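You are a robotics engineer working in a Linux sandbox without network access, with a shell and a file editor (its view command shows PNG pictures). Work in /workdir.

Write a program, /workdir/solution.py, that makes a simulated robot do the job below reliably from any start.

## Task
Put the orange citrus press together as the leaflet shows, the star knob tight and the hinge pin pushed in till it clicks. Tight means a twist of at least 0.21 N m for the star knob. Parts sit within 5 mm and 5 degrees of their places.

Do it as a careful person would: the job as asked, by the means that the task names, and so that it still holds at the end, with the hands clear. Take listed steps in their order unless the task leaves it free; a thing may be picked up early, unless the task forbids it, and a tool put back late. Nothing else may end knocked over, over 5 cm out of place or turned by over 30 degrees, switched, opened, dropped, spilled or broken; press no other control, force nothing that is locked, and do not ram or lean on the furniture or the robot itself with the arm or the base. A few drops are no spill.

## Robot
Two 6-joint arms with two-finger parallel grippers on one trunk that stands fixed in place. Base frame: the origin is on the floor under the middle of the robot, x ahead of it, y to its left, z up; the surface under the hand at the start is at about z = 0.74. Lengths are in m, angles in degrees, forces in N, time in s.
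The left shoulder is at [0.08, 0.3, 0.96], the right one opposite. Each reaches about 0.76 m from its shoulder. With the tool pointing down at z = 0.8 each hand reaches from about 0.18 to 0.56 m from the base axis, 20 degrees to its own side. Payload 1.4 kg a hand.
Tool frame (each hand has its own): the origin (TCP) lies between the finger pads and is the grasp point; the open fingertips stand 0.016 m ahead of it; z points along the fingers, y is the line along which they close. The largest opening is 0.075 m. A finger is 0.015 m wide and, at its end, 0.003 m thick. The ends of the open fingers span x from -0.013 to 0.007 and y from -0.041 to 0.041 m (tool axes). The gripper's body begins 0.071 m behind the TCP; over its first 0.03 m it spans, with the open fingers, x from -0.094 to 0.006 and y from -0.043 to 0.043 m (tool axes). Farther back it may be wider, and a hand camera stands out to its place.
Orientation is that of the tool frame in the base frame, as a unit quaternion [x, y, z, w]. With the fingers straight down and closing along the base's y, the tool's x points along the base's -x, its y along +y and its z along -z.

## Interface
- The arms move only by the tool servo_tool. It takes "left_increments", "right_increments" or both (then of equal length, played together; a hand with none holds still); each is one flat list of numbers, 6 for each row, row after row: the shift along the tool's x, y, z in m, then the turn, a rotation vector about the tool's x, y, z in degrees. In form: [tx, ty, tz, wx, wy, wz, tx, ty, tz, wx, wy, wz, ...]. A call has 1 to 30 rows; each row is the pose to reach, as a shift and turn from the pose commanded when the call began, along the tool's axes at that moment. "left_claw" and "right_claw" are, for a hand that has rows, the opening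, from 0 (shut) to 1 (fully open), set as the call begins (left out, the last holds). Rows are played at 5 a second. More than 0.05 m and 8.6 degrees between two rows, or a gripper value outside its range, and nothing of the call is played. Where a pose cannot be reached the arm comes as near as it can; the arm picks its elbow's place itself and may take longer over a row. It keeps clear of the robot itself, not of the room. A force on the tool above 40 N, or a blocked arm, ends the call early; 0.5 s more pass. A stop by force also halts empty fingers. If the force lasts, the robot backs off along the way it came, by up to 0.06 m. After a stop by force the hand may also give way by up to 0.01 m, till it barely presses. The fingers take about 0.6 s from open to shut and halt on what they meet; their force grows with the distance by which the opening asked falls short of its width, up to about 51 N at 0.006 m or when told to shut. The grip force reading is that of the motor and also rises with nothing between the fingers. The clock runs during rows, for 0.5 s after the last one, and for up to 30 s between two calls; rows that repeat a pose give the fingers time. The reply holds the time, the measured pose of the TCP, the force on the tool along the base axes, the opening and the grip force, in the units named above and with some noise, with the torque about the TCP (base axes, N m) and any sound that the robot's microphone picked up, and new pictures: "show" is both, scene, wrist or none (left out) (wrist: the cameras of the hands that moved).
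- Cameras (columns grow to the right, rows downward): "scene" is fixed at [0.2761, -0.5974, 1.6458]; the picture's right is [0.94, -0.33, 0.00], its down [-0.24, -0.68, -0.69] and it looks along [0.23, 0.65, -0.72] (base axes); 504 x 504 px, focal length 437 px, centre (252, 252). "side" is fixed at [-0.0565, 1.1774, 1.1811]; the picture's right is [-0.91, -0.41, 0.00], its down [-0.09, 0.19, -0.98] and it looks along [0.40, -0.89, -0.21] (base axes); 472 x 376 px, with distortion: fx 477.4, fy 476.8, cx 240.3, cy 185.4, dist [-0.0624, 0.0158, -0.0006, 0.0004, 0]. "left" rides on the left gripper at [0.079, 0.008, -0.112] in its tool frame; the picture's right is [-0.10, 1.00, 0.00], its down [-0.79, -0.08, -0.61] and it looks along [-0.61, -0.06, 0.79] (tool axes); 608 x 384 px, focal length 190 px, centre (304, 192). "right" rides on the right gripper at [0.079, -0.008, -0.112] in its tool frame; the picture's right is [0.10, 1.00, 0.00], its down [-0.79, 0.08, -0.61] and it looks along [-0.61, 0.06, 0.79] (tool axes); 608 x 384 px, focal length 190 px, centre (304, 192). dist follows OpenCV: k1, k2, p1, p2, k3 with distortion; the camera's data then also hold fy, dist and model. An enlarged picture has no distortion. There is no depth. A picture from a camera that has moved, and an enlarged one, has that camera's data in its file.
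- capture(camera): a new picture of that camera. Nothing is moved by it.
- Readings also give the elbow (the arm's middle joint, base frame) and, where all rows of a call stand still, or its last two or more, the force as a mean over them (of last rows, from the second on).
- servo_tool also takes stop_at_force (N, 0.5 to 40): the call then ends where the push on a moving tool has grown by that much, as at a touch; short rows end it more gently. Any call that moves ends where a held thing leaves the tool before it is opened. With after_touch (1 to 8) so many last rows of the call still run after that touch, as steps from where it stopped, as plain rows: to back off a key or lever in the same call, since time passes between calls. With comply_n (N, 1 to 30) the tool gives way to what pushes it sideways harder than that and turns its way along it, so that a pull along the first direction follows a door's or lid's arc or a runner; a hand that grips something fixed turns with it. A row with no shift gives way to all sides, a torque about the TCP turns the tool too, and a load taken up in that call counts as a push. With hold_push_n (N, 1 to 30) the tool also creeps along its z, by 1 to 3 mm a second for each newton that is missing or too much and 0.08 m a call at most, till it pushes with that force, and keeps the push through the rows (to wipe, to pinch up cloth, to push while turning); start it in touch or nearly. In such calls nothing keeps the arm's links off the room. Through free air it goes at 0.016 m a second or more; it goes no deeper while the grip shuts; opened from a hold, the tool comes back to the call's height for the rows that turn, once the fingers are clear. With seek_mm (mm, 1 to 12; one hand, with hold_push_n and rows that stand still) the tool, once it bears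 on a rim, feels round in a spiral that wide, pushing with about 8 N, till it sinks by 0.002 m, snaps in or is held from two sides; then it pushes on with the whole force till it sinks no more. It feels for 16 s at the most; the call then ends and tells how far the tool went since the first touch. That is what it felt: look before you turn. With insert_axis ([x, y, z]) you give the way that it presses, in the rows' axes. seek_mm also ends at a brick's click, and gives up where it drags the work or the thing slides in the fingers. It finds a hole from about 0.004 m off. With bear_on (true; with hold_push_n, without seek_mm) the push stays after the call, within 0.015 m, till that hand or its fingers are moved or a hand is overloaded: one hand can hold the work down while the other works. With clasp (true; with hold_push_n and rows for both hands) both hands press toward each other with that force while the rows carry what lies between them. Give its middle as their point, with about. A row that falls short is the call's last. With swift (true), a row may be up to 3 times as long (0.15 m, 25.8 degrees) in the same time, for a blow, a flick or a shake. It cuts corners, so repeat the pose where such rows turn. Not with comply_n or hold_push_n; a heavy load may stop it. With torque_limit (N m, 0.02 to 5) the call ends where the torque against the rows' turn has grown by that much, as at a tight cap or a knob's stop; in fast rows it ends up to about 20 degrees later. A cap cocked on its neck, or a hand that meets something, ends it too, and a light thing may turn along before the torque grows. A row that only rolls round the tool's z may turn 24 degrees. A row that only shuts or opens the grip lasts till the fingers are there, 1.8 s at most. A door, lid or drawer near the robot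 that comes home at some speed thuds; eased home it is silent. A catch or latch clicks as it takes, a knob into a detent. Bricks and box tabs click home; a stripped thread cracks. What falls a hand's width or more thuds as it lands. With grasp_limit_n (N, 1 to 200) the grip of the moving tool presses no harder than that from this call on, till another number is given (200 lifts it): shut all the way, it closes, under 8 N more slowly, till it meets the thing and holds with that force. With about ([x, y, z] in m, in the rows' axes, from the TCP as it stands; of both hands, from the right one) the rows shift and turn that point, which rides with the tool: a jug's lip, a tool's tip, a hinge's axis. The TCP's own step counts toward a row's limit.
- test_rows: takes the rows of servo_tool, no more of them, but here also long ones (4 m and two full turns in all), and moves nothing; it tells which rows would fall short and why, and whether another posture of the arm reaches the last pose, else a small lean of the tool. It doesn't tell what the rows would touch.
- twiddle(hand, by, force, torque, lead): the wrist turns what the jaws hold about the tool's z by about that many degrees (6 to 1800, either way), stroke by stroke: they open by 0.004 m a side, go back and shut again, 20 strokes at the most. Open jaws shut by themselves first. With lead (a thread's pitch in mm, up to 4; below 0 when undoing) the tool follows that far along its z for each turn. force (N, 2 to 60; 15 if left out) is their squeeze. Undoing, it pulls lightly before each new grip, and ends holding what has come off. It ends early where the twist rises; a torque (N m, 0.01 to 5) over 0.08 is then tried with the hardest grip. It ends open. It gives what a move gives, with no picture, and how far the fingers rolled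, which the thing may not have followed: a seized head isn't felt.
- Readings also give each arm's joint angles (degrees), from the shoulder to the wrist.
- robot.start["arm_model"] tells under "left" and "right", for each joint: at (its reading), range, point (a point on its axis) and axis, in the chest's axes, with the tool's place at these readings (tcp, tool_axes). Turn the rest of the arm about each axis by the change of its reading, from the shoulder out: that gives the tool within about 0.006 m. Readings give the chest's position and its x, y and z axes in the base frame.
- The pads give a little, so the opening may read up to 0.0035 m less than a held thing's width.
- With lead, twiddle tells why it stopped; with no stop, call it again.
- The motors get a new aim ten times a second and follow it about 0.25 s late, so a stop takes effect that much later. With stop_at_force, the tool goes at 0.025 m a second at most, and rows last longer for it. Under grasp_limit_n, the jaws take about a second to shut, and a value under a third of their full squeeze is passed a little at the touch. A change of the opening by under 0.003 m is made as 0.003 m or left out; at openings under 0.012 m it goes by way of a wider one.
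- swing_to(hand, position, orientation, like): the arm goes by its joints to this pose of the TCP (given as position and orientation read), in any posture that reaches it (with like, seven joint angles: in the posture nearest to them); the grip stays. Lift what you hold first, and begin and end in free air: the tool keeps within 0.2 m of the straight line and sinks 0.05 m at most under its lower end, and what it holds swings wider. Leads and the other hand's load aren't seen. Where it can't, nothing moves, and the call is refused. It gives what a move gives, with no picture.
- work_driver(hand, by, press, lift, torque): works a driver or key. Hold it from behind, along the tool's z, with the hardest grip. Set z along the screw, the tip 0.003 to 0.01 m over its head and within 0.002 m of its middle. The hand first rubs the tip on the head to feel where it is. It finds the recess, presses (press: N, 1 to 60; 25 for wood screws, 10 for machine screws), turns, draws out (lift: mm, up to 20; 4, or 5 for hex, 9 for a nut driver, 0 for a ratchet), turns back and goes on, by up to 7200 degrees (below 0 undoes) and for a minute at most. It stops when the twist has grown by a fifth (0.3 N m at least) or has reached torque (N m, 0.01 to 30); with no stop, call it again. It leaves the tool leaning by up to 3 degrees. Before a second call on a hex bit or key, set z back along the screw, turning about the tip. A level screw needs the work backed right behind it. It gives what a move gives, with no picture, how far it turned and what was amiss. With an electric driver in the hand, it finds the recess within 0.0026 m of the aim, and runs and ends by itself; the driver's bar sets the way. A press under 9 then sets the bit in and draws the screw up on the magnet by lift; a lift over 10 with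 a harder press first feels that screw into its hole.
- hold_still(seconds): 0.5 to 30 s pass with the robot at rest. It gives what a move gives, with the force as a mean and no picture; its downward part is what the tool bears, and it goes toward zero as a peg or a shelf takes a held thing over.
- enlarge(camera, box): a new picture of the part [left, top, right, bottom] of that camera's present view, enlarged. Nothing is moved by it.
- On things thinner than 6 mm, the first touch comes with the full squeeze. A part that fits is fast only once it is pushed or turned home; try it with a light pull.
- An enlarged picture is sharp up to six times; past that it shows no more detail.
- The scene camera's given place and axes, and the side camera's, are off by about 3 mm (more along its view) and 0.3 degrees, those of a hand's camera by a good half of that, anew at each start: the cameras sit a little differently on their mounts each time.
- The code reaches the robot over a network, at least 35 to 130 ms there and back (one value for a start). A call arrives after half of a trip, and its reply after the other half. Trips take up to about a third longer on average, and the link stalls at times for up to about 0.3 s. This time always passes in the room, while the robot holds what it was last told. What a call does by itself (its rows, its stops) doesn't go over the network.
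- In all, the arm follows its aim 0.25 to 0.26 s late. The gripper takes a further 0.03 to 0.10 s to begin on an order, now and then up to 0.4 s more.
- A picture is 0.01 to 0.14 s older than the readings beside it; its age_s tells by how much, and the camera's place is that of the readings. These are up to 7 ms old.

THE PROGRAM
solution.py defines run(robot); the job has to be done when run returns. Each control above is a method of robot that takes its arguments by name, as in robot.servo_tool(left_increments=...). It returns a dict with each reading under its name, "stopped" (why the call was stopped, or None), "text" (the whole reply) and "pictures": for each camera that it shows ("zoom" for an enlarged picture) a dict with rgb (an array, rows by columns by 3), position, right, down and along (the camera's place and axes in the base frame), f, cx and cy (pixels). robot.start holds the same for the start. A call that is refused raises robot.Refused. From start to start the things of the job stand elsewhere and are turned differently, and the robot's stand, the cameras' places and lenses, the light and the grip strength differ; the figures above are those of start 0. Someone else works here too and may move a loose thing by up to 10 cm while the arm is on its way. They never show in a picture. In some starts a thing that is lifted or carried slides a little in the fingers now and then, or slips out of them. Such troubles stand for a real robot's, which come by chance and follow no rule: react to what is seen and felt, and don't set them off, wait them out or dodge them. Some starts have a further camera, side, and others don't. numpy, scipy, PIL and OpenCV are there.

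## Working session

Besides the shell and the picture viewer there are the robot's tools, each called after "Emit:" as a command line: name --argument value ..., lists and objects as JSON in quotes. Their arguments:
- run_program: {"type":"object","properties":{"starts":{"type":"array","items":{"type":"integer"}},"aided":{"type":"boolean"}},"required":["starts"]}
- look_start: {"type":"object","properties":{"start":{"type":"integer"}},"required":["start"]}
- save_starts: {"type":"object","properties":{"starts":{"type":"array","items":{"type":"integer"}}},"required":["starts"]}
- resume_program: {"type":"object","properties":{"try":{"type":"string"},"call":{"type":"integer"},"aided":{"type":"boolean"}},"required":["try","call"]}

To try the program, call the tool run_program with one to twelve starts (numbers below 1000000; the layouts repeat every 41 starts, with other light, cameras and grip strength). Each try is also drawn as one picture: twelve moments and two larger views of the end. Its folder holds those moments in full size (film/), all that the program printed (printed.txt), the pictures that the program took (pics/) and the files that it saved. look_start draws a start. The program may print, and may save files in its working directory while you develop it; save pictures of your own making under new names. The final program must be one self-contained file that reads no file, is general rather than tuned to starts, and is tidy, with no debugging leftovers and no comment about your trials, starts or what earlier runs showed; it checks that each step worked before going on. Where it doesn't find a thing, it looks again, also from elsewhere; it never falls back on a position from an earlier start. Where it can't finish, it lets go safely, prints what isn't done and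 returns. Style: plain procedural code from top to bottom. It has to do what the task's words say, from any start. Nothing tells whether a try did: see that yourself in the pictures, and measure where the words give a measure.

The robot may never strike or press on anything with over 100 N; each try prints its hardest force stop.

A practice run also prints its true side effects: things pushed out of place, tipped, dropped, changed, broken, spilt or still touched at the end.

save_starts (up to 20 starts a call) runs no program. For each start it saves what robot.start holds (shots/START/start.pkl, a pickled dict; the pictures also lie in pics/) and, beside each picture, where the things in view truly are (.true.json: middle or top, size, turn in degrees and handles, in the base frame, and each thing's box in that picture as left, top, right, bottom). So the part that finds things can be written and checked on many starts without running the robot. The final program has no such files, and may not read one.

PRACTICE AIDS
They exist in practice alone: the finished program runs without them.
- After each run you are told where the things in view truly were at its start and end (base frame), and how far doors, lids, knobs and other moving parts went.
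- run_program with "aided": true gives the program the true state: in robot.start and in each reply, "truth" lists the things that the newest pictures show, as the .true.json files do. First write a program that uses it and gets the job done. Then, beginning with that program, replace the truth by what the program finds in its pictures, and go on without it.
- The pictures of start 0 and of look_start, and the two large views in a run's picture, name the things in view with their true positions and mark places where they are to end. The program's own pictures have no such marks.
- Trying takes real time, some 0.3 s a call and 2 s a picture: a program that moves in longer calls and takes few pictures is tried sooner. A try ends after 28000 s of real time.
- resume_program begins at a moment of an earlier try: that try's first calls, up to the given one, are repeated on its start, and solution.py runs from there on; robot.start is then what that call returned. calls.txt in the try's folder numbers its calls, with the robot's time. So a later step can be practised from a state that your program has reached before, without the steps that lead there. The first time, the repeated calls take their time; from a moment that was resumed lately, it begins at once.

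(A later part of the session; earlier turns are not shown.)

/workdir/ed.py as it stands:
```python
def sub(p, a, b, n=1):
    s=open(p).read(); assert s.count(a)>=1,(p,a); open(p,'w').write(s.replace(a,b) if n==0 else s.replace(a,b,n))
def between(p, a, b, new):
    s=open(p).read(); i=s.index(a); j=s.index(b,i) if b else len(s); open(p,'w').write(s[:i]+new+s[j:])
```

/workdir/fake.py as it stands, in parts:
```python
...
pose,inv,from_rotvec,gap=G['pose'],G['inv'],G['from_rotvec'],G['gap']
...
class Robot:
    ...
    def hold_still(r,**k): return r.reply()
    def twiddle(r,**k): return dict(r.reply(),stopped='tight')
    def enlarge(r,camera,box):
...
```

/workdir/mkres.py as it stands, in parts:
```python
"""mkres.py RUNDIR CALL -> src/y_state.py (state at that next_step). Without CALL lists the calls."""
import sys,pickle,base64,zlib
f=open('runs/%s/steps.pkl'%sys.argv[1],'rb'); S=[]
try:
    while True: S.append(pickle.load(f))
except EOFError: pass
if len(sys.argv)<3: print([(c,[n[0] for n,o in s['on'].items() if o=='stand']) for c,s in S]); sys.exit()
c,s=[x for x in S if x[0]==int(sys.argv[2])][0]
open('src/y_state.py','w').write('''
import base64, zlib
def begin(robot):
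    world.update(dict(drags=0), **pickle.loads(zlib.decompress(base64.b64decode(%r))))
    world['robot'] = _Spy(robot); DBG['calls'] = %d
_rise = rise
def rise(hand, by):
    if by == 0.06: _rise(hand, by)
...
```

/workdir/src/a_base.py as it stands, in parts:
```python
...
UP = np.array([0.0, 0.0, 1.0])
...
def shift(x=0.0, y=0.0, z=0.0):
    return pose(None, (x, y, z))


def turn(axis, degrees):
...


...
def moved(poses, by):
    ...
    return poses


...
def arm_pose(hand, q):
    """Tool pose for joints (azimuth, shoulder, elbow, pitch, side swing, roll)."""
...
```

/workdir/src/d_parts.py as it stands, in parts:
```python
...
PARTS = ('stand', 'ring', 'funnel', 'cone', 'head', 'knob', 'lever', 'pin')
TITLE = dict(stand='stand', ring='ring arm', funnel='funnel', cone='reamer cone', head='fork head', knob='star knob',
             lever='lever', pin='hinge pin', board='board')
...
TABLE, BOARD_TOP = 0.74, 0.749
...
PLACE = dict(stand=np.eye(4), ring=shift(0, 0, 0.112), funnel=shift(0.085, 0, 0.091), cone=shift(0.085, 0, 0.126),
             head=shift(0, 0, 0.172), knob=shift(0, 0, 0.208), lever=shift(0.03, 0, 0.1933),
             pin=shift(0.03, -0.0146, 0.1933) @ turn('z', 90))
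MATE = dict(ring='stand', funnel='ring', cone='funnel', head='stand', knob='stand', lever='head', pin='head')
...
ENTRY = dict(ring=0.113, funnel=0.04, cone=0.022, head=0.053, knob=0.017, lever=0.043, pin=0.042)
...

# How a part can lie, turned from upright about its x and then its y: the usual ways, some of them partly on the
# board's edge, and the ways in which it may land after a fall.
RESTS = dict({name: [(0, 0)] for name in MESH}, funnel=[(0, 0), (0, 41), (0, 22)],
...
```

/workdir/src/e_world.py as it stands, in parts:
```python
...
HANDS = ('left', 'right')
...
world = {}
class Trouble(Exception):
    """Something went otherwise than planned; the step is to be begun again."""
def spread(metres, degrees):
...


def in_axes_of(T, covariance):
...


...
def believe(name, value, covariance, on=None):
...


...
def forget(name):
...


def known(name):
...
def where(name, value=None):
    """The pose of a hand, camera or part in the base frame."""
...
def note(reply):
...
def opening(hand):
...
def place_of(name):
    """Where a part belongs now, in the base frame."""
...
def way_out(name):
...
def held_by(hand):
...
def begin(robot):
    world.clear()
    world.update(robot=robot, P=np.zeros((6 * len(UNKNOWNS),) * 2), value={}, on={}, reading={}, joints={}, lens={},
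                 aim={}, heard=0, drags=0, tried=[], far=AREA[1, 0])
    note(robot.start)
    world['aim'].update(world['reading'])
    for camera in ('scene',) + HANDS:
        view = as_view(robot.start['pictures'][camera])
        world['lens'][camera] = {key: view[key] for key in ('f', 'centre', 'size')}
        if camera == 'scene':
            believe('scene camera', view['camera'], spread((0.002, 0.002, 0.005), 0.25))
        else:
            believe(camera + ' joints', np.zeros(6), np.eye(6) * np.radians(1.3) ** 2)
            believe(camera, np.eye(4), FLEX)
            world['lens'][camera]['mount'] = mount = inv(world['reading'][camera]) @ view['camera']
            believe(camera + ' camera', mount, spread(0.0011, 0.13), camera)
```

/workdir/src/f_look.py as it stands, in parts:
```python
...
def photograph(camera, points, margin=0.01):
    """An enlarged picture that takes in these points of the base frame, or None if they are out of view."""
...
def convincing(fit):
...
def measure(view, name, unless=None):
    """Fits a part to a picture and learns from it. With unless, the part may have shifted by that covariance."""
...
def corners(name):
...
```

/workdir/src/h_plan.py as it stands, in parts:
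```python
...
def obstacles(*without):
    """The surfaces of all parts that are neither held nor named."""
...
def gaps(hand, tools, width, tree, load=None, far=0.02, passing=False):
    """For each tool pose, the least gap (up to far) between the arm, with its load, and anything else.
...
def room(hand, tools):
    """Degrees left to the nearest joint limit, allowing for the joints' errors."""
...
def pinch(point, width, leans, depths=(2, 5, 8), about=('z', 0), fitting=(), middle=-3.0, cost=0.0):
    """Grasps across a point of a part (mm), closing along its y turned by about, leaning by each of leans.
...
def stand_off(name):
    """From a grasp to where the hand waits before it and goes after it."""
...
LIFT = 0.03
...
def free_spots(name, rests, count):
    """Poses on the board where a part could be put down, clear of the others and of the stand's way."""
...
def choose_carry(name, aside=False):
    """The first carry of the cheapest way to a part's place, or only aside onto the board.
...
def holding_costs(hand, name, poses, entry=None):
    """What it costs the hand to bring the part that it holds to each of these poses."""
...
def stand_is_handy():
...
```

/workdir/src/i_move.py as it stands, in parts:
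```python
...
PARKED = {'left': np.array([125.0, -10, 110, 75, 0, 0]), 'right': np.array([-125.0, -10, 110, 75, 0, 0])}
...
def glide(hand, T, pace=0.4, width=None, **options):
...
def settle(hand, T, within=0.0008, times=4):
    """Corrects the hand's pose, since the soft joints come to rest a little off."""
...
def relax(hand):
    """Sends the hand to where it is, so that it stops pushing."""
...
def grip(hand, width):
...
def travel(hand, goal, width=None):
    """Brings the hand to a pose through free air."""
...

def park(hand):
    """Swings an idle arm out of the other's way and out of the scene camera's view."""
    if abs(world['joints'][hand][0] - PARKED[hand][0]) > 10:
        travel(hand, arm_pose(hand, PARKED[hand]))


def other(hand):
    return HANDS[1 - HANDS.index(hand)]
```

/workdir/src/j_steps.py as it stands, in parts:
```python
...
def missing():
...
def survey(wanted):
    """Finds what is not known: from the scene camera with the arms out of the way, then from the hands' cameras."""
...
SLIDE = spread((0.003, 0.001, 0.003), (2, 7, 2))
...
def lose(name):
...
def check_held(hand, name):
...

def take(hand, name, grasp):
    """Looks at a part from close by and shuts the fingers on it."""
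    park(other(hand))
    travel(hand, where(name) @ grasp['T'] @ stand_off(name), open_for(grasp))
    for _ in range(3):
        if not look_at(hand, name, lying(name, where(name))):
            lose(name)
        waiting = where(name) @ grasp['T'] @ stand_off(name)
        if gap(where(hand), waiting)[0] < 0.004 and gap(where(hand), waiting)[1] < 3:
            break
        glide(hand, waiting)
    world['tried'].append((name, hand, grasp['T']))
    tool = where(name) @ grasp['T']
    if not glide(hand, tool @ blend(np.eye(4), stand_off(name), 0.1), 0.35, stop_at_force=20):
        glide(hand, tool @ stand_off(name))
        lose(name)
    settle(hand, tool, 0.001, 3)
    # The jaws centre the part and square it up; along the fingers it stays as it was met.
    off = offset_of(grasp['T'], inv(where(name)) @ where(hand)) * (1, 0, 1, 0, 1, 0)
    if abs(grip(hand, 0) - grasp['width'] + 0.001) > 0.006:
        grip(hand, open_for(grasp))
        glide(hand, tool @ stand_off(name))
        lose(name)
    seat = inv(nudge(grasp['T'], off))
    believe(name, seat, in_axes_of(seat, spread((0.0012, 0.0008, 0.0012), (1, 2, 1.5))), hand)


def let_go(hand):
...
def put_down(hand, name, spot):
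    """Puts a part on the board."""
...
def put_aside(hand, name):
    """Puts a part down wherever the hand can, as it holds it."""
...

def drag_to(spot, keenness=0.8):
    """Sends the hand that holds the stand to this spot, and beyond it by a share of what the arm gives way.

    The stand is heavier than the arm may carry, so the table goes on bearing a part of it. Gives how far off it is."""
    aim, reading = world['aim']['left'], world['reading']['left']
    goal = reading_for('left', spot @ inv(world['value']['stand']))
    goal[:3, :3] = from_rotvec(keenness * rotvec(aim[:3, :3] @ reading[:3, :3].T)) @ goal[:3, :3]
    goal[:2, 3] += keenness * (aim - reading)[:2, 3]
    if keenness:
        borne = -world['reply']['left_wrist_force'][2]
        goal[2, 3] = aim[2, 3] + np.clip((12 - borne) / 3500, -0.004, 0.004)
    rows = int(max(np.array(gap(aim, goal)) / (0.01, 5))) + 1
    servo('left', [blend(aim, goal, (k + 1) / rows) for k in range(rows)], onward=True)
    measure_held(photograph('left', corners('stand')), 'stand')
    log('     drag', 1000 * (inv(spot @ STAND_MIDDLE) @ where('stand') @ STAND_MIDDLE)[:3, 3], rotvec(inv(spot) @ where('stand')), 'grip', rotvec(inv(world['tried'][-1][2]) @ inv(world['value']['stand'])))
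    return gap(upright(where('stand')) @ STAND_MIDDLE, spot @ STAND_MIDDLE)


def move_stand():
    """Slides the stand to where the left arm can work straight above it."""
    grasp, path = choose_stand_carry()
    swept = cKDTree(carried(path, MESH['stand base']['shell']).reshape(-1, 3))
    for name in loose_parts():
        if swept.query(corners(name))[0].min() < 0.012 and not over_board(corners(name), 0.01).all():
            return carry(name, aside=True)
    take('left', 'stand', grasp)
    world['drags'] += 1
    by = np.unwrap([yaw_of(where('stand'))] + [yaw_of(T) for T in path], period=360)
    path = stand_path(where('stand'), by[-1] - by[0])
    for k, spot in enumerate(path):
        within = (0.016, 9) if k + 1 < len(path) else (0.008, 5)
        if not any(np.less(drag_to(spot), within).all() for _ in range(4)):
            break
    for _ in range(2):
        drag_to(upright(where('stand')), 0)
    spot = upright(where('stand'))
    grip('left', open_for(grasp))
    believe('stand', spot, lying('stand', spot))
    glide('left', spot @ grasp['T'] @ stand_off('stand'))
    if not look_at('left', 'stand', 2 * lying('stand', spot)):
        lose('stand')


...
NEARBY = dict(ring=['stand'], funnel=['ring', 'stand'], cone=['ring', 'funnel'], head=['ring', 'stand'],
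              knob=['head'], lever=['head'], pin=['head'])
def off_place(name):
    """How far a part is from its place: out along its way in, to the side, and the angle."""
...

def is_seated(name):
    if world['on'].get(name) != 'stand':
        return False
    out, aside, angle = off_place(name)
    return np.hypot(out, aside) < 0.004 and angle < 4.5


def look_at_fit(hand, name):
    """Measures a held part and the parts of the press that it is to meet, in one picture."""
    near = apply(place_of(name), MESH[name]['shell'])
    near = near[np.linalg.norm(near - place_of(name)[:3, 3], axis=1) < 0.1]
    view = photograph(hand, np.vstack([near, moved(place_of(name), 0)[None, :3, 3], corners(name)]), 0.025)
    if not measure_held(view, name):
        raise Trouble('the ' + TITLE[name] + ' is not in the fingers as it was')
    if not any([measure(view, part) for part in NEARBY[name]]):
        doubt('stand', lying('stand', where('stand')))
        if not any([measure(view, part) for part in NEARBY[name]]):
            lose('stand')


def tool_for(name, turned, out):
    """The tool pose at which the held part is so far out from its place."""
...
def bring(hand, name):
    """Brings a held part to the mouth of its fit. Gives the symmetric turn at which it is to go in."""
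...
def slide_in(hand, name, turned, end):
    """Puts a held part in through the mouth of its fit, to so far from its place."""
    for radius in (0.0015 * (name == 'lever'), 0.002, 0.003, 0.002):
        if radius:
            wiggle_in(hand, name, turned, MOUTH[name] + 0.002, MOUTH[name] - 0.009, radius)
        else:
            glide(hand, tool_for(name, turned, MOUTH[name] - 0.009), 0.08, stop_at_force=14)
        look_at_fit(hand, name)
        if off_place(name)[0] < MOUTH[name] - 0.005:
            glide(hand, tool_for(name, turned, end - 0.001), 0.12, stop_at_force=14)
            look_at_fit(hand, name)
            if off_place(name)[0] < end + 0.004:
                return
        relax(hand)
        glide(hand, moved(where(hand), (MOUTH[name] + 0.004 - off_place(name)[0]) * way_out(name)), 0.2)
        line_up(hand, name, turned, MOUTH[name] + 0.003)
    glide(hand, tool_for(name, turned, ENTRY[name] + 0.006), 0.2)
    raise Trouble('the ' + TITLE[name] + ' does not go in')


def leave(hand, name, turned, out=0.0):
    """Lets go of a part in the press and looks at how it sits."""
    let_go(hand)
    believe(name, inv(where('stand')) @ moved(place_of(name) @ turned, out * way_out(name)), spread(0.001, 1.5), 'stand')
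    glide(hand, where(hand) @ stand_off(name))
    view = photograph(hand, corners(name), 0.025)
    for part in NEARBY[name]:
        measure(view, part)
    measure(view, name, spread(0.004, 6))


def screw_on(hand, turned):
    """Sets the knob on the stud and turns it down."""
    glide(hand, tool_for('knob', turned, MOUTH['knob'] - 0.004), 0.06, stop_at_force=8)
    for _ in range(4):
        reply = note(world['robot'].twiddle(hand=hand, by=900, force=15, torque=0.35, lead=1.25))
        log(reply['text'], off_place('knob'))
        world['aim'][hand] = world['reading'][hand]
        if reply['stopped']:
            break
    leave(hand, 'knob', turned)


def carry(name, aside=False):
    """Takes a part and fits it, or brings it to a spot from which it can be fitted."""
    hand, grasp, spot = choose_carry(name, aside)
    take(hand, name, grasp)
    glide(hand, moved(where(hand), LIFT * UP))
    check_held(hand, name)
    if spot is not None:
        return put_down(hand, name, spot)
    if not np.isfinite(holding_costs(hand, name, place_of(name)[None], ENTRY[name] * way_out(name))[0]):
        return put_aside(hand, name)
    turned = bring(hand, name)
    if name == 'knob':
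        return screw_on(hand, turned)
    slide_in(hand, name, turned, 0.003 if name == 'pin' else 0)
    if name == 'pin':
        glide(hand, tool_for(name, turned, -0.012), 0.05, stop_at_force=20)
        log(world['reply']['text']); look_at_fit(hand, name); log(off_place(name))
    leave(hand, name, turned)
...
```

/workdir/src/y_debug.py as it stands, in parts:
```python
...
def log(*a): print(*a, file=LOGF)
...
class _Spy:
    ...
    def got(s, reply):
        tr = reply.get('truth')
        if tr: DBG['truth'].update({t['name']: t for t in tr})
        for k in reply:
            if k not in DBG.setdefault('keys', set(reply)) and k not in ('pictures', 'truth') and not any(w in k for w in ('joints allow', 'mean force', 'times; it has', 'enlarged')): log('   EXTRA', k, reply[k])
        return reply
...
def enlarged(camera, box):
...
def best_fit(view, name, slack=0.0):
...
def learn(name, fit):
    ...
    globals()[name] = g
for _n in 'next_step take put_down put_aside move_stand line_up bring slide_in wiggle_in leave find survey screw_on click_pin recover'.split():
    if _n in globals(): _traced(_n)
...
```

```bash
cd /workdir && grep -A8 "^leave" runs/012_start8/log.txt | grep -E "^leave|learn" | cut -c1-100; python3 - <<'E'
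from ed import *
between('src/j_steps.py','def leave(hand',None,
'''def leave(hand, name, turned, out=0.0):
    """Lets go of a part in the press and looks at how it sits."""
    let_go(hand)
    believe(name, inv(where('stand')) @ moved(place_of(name) @ turned, out * way_out(name)), spread(0.001, 1.5), 'stand')
    glide(hand, where(hand) @ stand_off(name))
    for slack in (spread(0.004, 6), spread(0.01, 20)):
        if look_in_press(hand, name, slack) and is_seated(name):
            return
    if not look_in_press(hand, name, spread(0.004, 6)):
        lose(name)


def fit(hand, name):
    """Puts a held part into the press: the knob onto its stud, the pin as far as it goes freely."""
    turned = bring(hand, name)
    if name == 'knob':
        glide(hand, tool_for(name, turned, LOOSE[name] - 0.003), 0.06, stop_at_force=8)
        look_at_fit(hand, name)
        if off_place(name)[0] > LOOSE[name] + 0.003:
            raise Trouble('the star knob does not go onto its stud')
        return screw_down(hand)
    world['heard'] = 0
    slide_in(hand, name, turned, LOOSE.get(name, 0))
    leave(hand, name, turned, max(off_place(name)[0], 0) * (name == 'pin'))


def screw_down(hand):
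    """Turns the knob, which the hand holds on its stud, until it is tight."""
    grasp = inv(world['value']['knob'])
    roll = inv(place_of('knob')) @ where('knob')
    heights = [off_place('knob')[0]]
    believe('knob', inv(where('stand')) @ where('knob'), spread(0.001, 1), 'stand')
    for _ in range(12):
        reply = note(world['robot'].twiddle(hand=hand, by=500, force=15, torque=TIGHT, lead=1.25))
        world['aim'][hand] = world['reading'][hand]
        log('   twiddle', reply['stopped'], reply['fingers rolled'], opening(hand))
        grip(hand, 0.05)
        believe('knob', PLACE['knob'] @ shift(0, 0, max(heights[-1] - 0.0015, 0)), spread((0.0005, 0.0005, 0.002), (1, 1, 20)), 'stand')
        if not look_in_press(hand, 'knob', spread(0.003, (10, 10, 0))) or off_place('knob')[2] > 8:
            lose('knob')
        heights.append(off_place('knob')[0])
        if 'twist' in (reply['stopped'] or '') and heights[-1] < 0.003:
            world['fast'].add('knob')
            return glide(hand, where(hand) @ stand_off('knob'))
        if len(heights) > 3 and heights[-1] > max(heights[-4] - 0.001, 0.004):
            break
        settle(hand, pose((place_of('knob') @ roll)[:3, :3], where('knob')[:3, 3]) @ grasp, 0.0015, 2)
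    raise Trouble('the star knob does not screw down')


def squeeze_pose(hand, grasp, above):
    """Where the fingers span the pin's head and the fork, with their ends so far above the pin's axis."""
    out = off_place('pin')[0]
    middle = max(min(-0.0108 - out / 4, -0.0006 - out), -0.019)
    return where('head') @ shift(0, middle) @ grasp['T'] @ shift(0, 0, -above)


def click_pin():
    """Squeezes the pin home between the fingers, so that the push does not tip the stand.

    The far finger has to stay just clear of the hole, where the pin's tip comes out."""
    above, tree = 0.0055, obstacles()
    ways = []
    for hand in HANDS:
        for grasp in [g for turned in (0, 180) for g in pinch((30, 0, 21.3), 55, (0, 10, 20, 30), (16,), ('z', turned))]:
            tools = squeeze_pose(hand, grasp, above) @ np.array([np.eye(4), stand_off('pin')])
            if gaps(hand, tools, 0.075, tree).min() > 0:
                ways.append((min(room(hand, tools).min(), 8) - 4 * grasp['cost'], hand, grasp))
    if not ways or max(way[0] for way in ways) < -3:
        raise Trouble('no hand can reach the hinge pin')
    _, hand, grasp = max(ways, key=lambda way: way[0])
    park(other(hand))
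    travel(hand, squeeze_pose(hand, grasp, 0.03), 0.075)
    for _ in range(5):
        for height in (above + 0.012, above, above):
            if not look_in_press(hand, 'pin', spread((0.005, 0.001, 0.001), 2)):
                lose('pin')
            settle(hand, squeeze_pose(hand, grasp, height), 0.0008, 2)
        width = grip(hand, 0)
        log('   squeeze', above, width, world['heard'], world['reply']['text'].split('chest axes')[-1][40:])
        grip(hand, 0.075)
        if world['heard']:
            world['fast'].add('pin')
            believe('pin', inv(where('stand')) @ moved(where('pin'), -off_place('pin')[0] * way_out('pin')), spread(0.001, 1.5), 'stand')
            break
        above += 0.0015 * (0.054 < width < 0.06) - 0.0015 * (width < 0.045)
    glide(hand, squeeze_pose(hand, grasp, 0.05))
    look_in_press(hand, 'pin', spread((0.005, 0.001, 0.001), 2))
    if 'pin' not in world['fast']:
        raise Trouble('the hinge pin does not click')


def withdraw(hand):
    """Lifts what the hand holds clear: out of its fit if it is in it, else a little way up."""
    name = held_by(hand)
    relax(hand)
    if known(MATE[name]) and known('stand'):
        out, aside, _ = off_place(name)
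        if aside < 0.015 and -0.01 < out < ENTRY[name]:
            return glide(hand, moved(where(hand), (ENTRY[name] + 0.006 - out) * way_out(name)), 0.2)
    rise(hand, LIFT)


def carry(name, aside=False):
    """Takes a part and fits it, or brings it to a spot from which it can be fitted."""
    hand, grasp, spot = choose_carry(name, aside)
    take(hand, name, grasp)
    withdraw(hand)
    check_held(hand, name)
    if spot is not None:
        put_down(hand, name, spot)
    elif can_fit(hand, name):
        fit(hand, name)
    else:
        put_aside(hand, name)


def can_fit(hand, name):
    return np.isfinite(holding_costs(hand, name, place_of(name)[None], ENTRY[name] * way_out(name))[0])


# ---------------------------------------------------------------- the job

def is_done(name):
    return name in world['fast'] or (name not in LOOSE and is_seated(name))


def recover():
    """After trouble: gets the hands clear and finds out what they still hold."""
    for hand in HANDS:
        name = held_by(hand)
        if name and opening(hand) < 0.0008:
            forget(name)
        if held_by(hand):
            withdraw(hand)
            if not find_in_hand(hand, name):
                give_up_holding(hand)
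        elif not is_parked(hand):
            grip(hand, max(opening(hand), 0.02))
            rise(hand, 0.05)


def next_step():
    """Does the next thing that is to be done. Tells whether there was one."""
    name = next((name for name in PARTS[1:] if not is_done(name)), None)
    holder = next((hand for hand in HANDS if held_by(hand)), None)
    if name is None:
        return False
    if set(missing()) & {'board', 'stand', name}:
        survey(name)
    elif holder and held_by(holder) == name and world['troubles'] % 2 and can_fit(holder, name):
        fit(holder, name)
    elif holder:
        put_aside(holder, held_by(holder))
    elif name == 'ring' and not stand_is_handy() and world['drags'] < 5:
        move_stand()
    elif name == 'pin' and is_seated(name):
        click_pin()
    elif name == 'knob' and is_seated(name):
        hand, grasp, _ = choose_carry(name)
        take(hand, name, grasp)
        screw_down(hand)
    else:
        carry(name)
    return True


def run(robot):
    begin(robot)
    for hand in HANDS:
        rise(hand, 1.01 - where(hand)[2, 3])
    for _ in range(45):
        try:
            if world['troubled']:
                world['troubled'] = False
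                recover()
            if world['troubles'] > 5 or not next_step():
                break
        except (Trouble, robot.Refused) as trouble:
            log('TROUBLE', trouble)
            world['troubled'] = True
            world['troubles'] += 1
    for hand in HANDS:
        park(hand)
''')
between('src/j_steps.py','def is_seated(name):','def look_at_fit',
'''def is_seated(name):
    """Whether a part sits in its place, or, if it is still to be fastened, on its way there."""
    if world['on'].get(name) != 'stand' or not known('stand'):
        return not known('stand') and world['on'].get(name) == 'stand'
    out, aside, angle = off_place(name)
    if name in LOOSE:
        return out < LOOSE[name] + 0.007 and aside < 0.004 and angle < 8
    return np.hypot(out, aside) < 0.0042 and angle < 4.5


def look_in_press(hand, name, slack):
    """Measures a part of the press together with its neighbours."""
    view = photograph(hand, corners(name), 0.025)
    for part in NEARBY[name]:
        measure(view, part, unless=None)
    return measure(view, name, slack)


''')
sub('src/j_steps.py',"measure(view, part, unless=None)","measure(view, part)")
sub('src/j_steps.py','''def take(hand, name, grasp):''','''def find_in_hand(hand, name):
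    """Measures a held part that may have swung round between the fingers."""
    seat, best = world['value'][name], None
    view = enlarged(hand, [0, 0, *map(int, world['lens'][hand]['size'])])
    for angle in (0, -20, 20, -40, 40, -60, 60, -80, 80):
        guess = turn('y', angle) @ seat
        believe(name, guess, 2 * in_axes_of(guess, SLIDE), hand)
        found = dict(best_fit(view, name), guess=guess)
        if convincing(found) and (best is None or found['evidence'] > best['evidence'] + 2):
            best = found
    guess = best['guess'] if best else seat
    believe(name, guess, 2 * in_axes_of(guess, SLIDE), hand)
    if best:
        learn(name, best)
    return bool(best)


def take(hand, name, grasp):''')
sub('src/j_steps.py','''def drag_to(''','''def give_up_holding(hand):
    """Lowers a part that sits in the fingers in an unknown way onto the board, and lets it go."""
    name = held_by(hand)
    spots = free_spots(name, [(0, 0)], 30)
    tools = np.array([pose(where(hand)[:3, :3], moved(spot, 0.1 * UP)[:3, 3]) for spot in spots]).reshape(-1, 4, 4)
    if len(tools):
        travel(hand, tools[room(hand, tools).argmax()])
    glide(hand, moved(where(hand), (BOARD_TOP + 0.02 - where(hand)[2, 3]) * UP), 0.2, stop_at_force=8)
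    let_go(hand)
    forget(name)
    rise(hand, 0.1)


def drag_to(''')
sub('src/j_steps.py',"        if not any(np.less(drag_to(spot), within).all() for _ in range(4)):","        if opening('left') < 0.012 or not any(np.less(drag_to(spot), within).all() for _ in range(4)):")
sub('src/j_steps.py',"""            if off_place(name)[0] < end + 0.004:""","""            if off_place(name)[0] < end + 0.004 + 0.002 * (name == 'pin'):""")
sub('src/j_steps.py',"""    glide(hand, tool_for(name, turned, ENTRY[name] + 0.006), 0.2)
    raise Trouble('the ' + TITLE[name] + ' does not go in')""","""    raise Trouble('the ' + TITLE[name] + ' does not go in')""")
sub('src/d_parts.py',"\n# How a part can lie,","""# How far from their places the knob and the pin stop when they are merely put in, and the knob's twist in N m.
LOOSE = dict(knob=0.01, pin=0.011)
TIGHT = 0.32

# How a part can lie,""")
sub('src/e_world.py',"heard=0, drags=0,","heard=0, fast=set(), drags=0, troubles=0, troubled=False,")
between('src/i_move.py','def park(hand):','def other','''def is_parked(hand):
    return abs(world['joints'][hand][0] - PARKED[hand][0]) < 10


def park(hand):
    """Swings an idle arm out of the other's way and out of the scene camera's view."""
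    if not is_parked(hand):
        travel(hand, arm_pose(hand, PARKED[hand]))


''')
sub('src/y_debug.py',"'next_step take put_down put_aside move_stand line_up bring slide_in wiggle_in leave find survey screw_on click_pin recover'","'next_step take put_down put_aside move_stand line_up bring slide_in wiggle_in leave find survey screw_down click_pin recover find_in_hand give_up_holding'")
sub('src/y_debug.py',"'times; it has', 'enlarged')","'times; it has', 'enlarged', 'fingers rolled', 'strokes')")
sub('mkres.py',"dict(drags=0)","dict(drags=0,fast={'knob'},troubles=0,troubled=False)")
sub('fake.py',"stopped='tight')","stopped='twist',**{'fingers rolled':5})")
E
grep -n "fit\b" src/f_look.py src/g_search.py src/y_debug.py | head -3; sed -i 's/def fit(hand, name)/def put_in(hand, name)/; s/        fit(hand, name)/        put_in(hand, name)/; s/        fit(holder, name)/        put_in(holder, name)/' src/j_steps.py; ./mk.sh y_debug.py; python3 fake.py 8 25 | cut -c1-200
```

```text
leave(left ring .) #61
    learn m61 err [-2.6  4.  -0. ] 
    learn m62 err [-2.2  3.8 -0.4] off 0.5 0.2 0.9
leave(left funnel .) #90
    learn m94 err [-2.7  3.7 -0.3] off 0.7 0.1 0.9
leave(left cone .) #115
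    learn m116 err [-2.9  3.8 -0.5] off 0.7 0.1 1.0
    learn m117 err [-2.7  4.5 -1.6] off 0.4 1.3 0.4
leave(left head .) #164
    learn m158 err [-3.5  4.1 -0.5] off 0.7 0.5 0.9
leave(left knob .) #187
    learn m175 err [-3.   4.8 -1.3] off -1.0 0.5 0.7
    learn m177 err [-3.   5.2 -2.6] off -1.9 1.0 1.5
leave(left lever .) #242
    learn m207 err [-3.1  5.8 -1.2] off -0.9 0.4 0.8
    learn m208 err [-3.5  6.4 -2.4] off 0.5 0.3 1.7
src/f_look.py:80:def best_fit(view, name, slack=0.0):
src/f_look.py:106:def convincing(fit):
src/f_look.py:107:    return fit['score'] > 0.3 and fit['evidence'] > 4 and fit['colour'] > 0.55
2115 ../solution.py
    learn m198 err [  9.6 237.1 174.3] off 10.0 0.0 0.0
  #228 s l n3  off [0. 0. 0.] 0.0 F[0 0 0] w75.0 
  m200 #229 l head ok sc0.80 ev30 su0 co1.00 len300 d[0. 0. 0.][0. 0. 0.] 0.0s
    learn m200 err [-33.4 170.1 163. ] off 0.0 0.0 0.0
  m201 #229 l pin ok sc0.80 ev30 su0 co1.00 len300 d[0. 0. 0.][0. 0. 0.] 0.0s
  m202 #229 l pin~ ok sc0.80 ev30 su0 co1.00 len300 d[0. 0. 0.][0. 0. 0.] 0.0s
    learn m201 err [  9.6 237.1 174.3] off 10.0 0.0 0.0
  #230 s l n3  off [0. 0. 0.] 0.0 F[0 0 0] w75.0 
  m203 #231 l head ok sc0.80 ev30 su0 co1.00 len300 d[0. 0. 0.][0. 0. 0.] 0.0s
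    learn m203 err [-33.4 170.1 163. ] off 0.0 0.0 0.0
  m204 #231 l pin ok sc0.80 ev30 su0 co1.00 len300 d[0. 0. 0.][0. 0. 0.] 0.0s
  m205 #231 l pin~ ok sc0.80 ev30 su0 co1.00 len300 d[0. 0. 0.][0. 0. 0.] 0.0s
    learn m204 err [  9.6 237.1 174.3] off 10.0 0.0 0.0
  #232 s l n3 on w=0  off [0. 0. 0.] 0.0 F[0 0 0] w22.0 
   squeeze 0.0055 0.022 9 
  #233 s l n3 on w=75  off [0. 0. 0.] 0.0 F[0 0 0] w75.0 
  #234 s l n6  off [0. 0. 0.] 0.0 F[0 0 0] w75.0 
  m206 #235 l head ok sc0.80 ev30 su0 co1.00 len300 d[0. 0. 0.][0. 0. 0.] 0.0s
    learn m206 err [-33.4 170.1 163. ] off 0.0 0.0 0.0
  m207 #235 l pin ok sc0.80 ev30 su0 co1.00 len300 d[0. 0. 0.][0. 0. 0.] 0.0s
  m208 #235 l pin~ ok sc0.80 ev30 su0 co1.00 len300 d[0. 0. 0.][0. 0. 0.] 0.0s
    learn m207 err [  9.6 247.1 174.3] off 0.0 0.0 0.0
next_step() #235
  #236 s l n21  off [-0.  0.  0.] 0.0 F[0 0 0] w75.0 
END calls 236 real 17s cpu 17s fitted ['ring', 'funnel', 'cone', 'head', 'knob', 'lever', 'pin']
```

```bash
cd /workdir && ls && wc -l src/*.py && cat mk.sh brief.sh
```

```text
an1.py
an2.py
an3.py
brief.sh
dev.py
dev_models.py
dr.sh
ed.py
err.pkl
fake.py
fitpar.py
lay.py
lay2.py
mk.sh
mkres.py
mont.py
par.json
par_new.json
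pics
rect.py
rep.py
runs
sheet.py
shots
solution.py
src
start0
tmap.py
tplan.py
truth.pkl
tsearch.py
tsearch2.py
tsearch3.py
   130 src/a_base.py
    88 src/b_mesh.py
   189 src/c_fit.py
   102 src/c_match.py
   150 src/d_parts.py
   168 src/e_world.py
    28 src/exp1.py
    17 src/exp2.py
    55 src/exp3.py
    48 src/exp4.py
    37 src/exp5.py
   130 src/f_look.py
   153 src/g_search.py
   312 src/h_plan.py
   128 src/i_move.py
   486 src/j_steps.py
    41 src/x_motion0.py
    79 src/y_debug.py
     8 src/y_state.py
    23 src/z_aided.py
    28 src/z_knob.py
     8 src/z_stand.py
  2408 total
#!/bin/bash
# usage: mk.sh [extra files...]  -> solution.py
cd /workdir/src; cat $(ls [a-w]_*.py) "$@" > ../solution.py; python3 -c "import ast;ast.parse(open('/workdir/solution.py').read())"; wc -l ../solution.py
#!/bin/bash
# brief.sh RUNNO : one paragraph a start
for d in /workdir/runs/$1_*; do echo "== $(basename $d)"; grep -v '^  ' $d/log.txt | grep -v '^next_step\|^line_up\|^find\|^bring' | sed 's/(left /(l /;s/(right /(r /;s/ \.//g' | tr '\n' ' ' | cut -c1-${2:-1500}; echo; done
```

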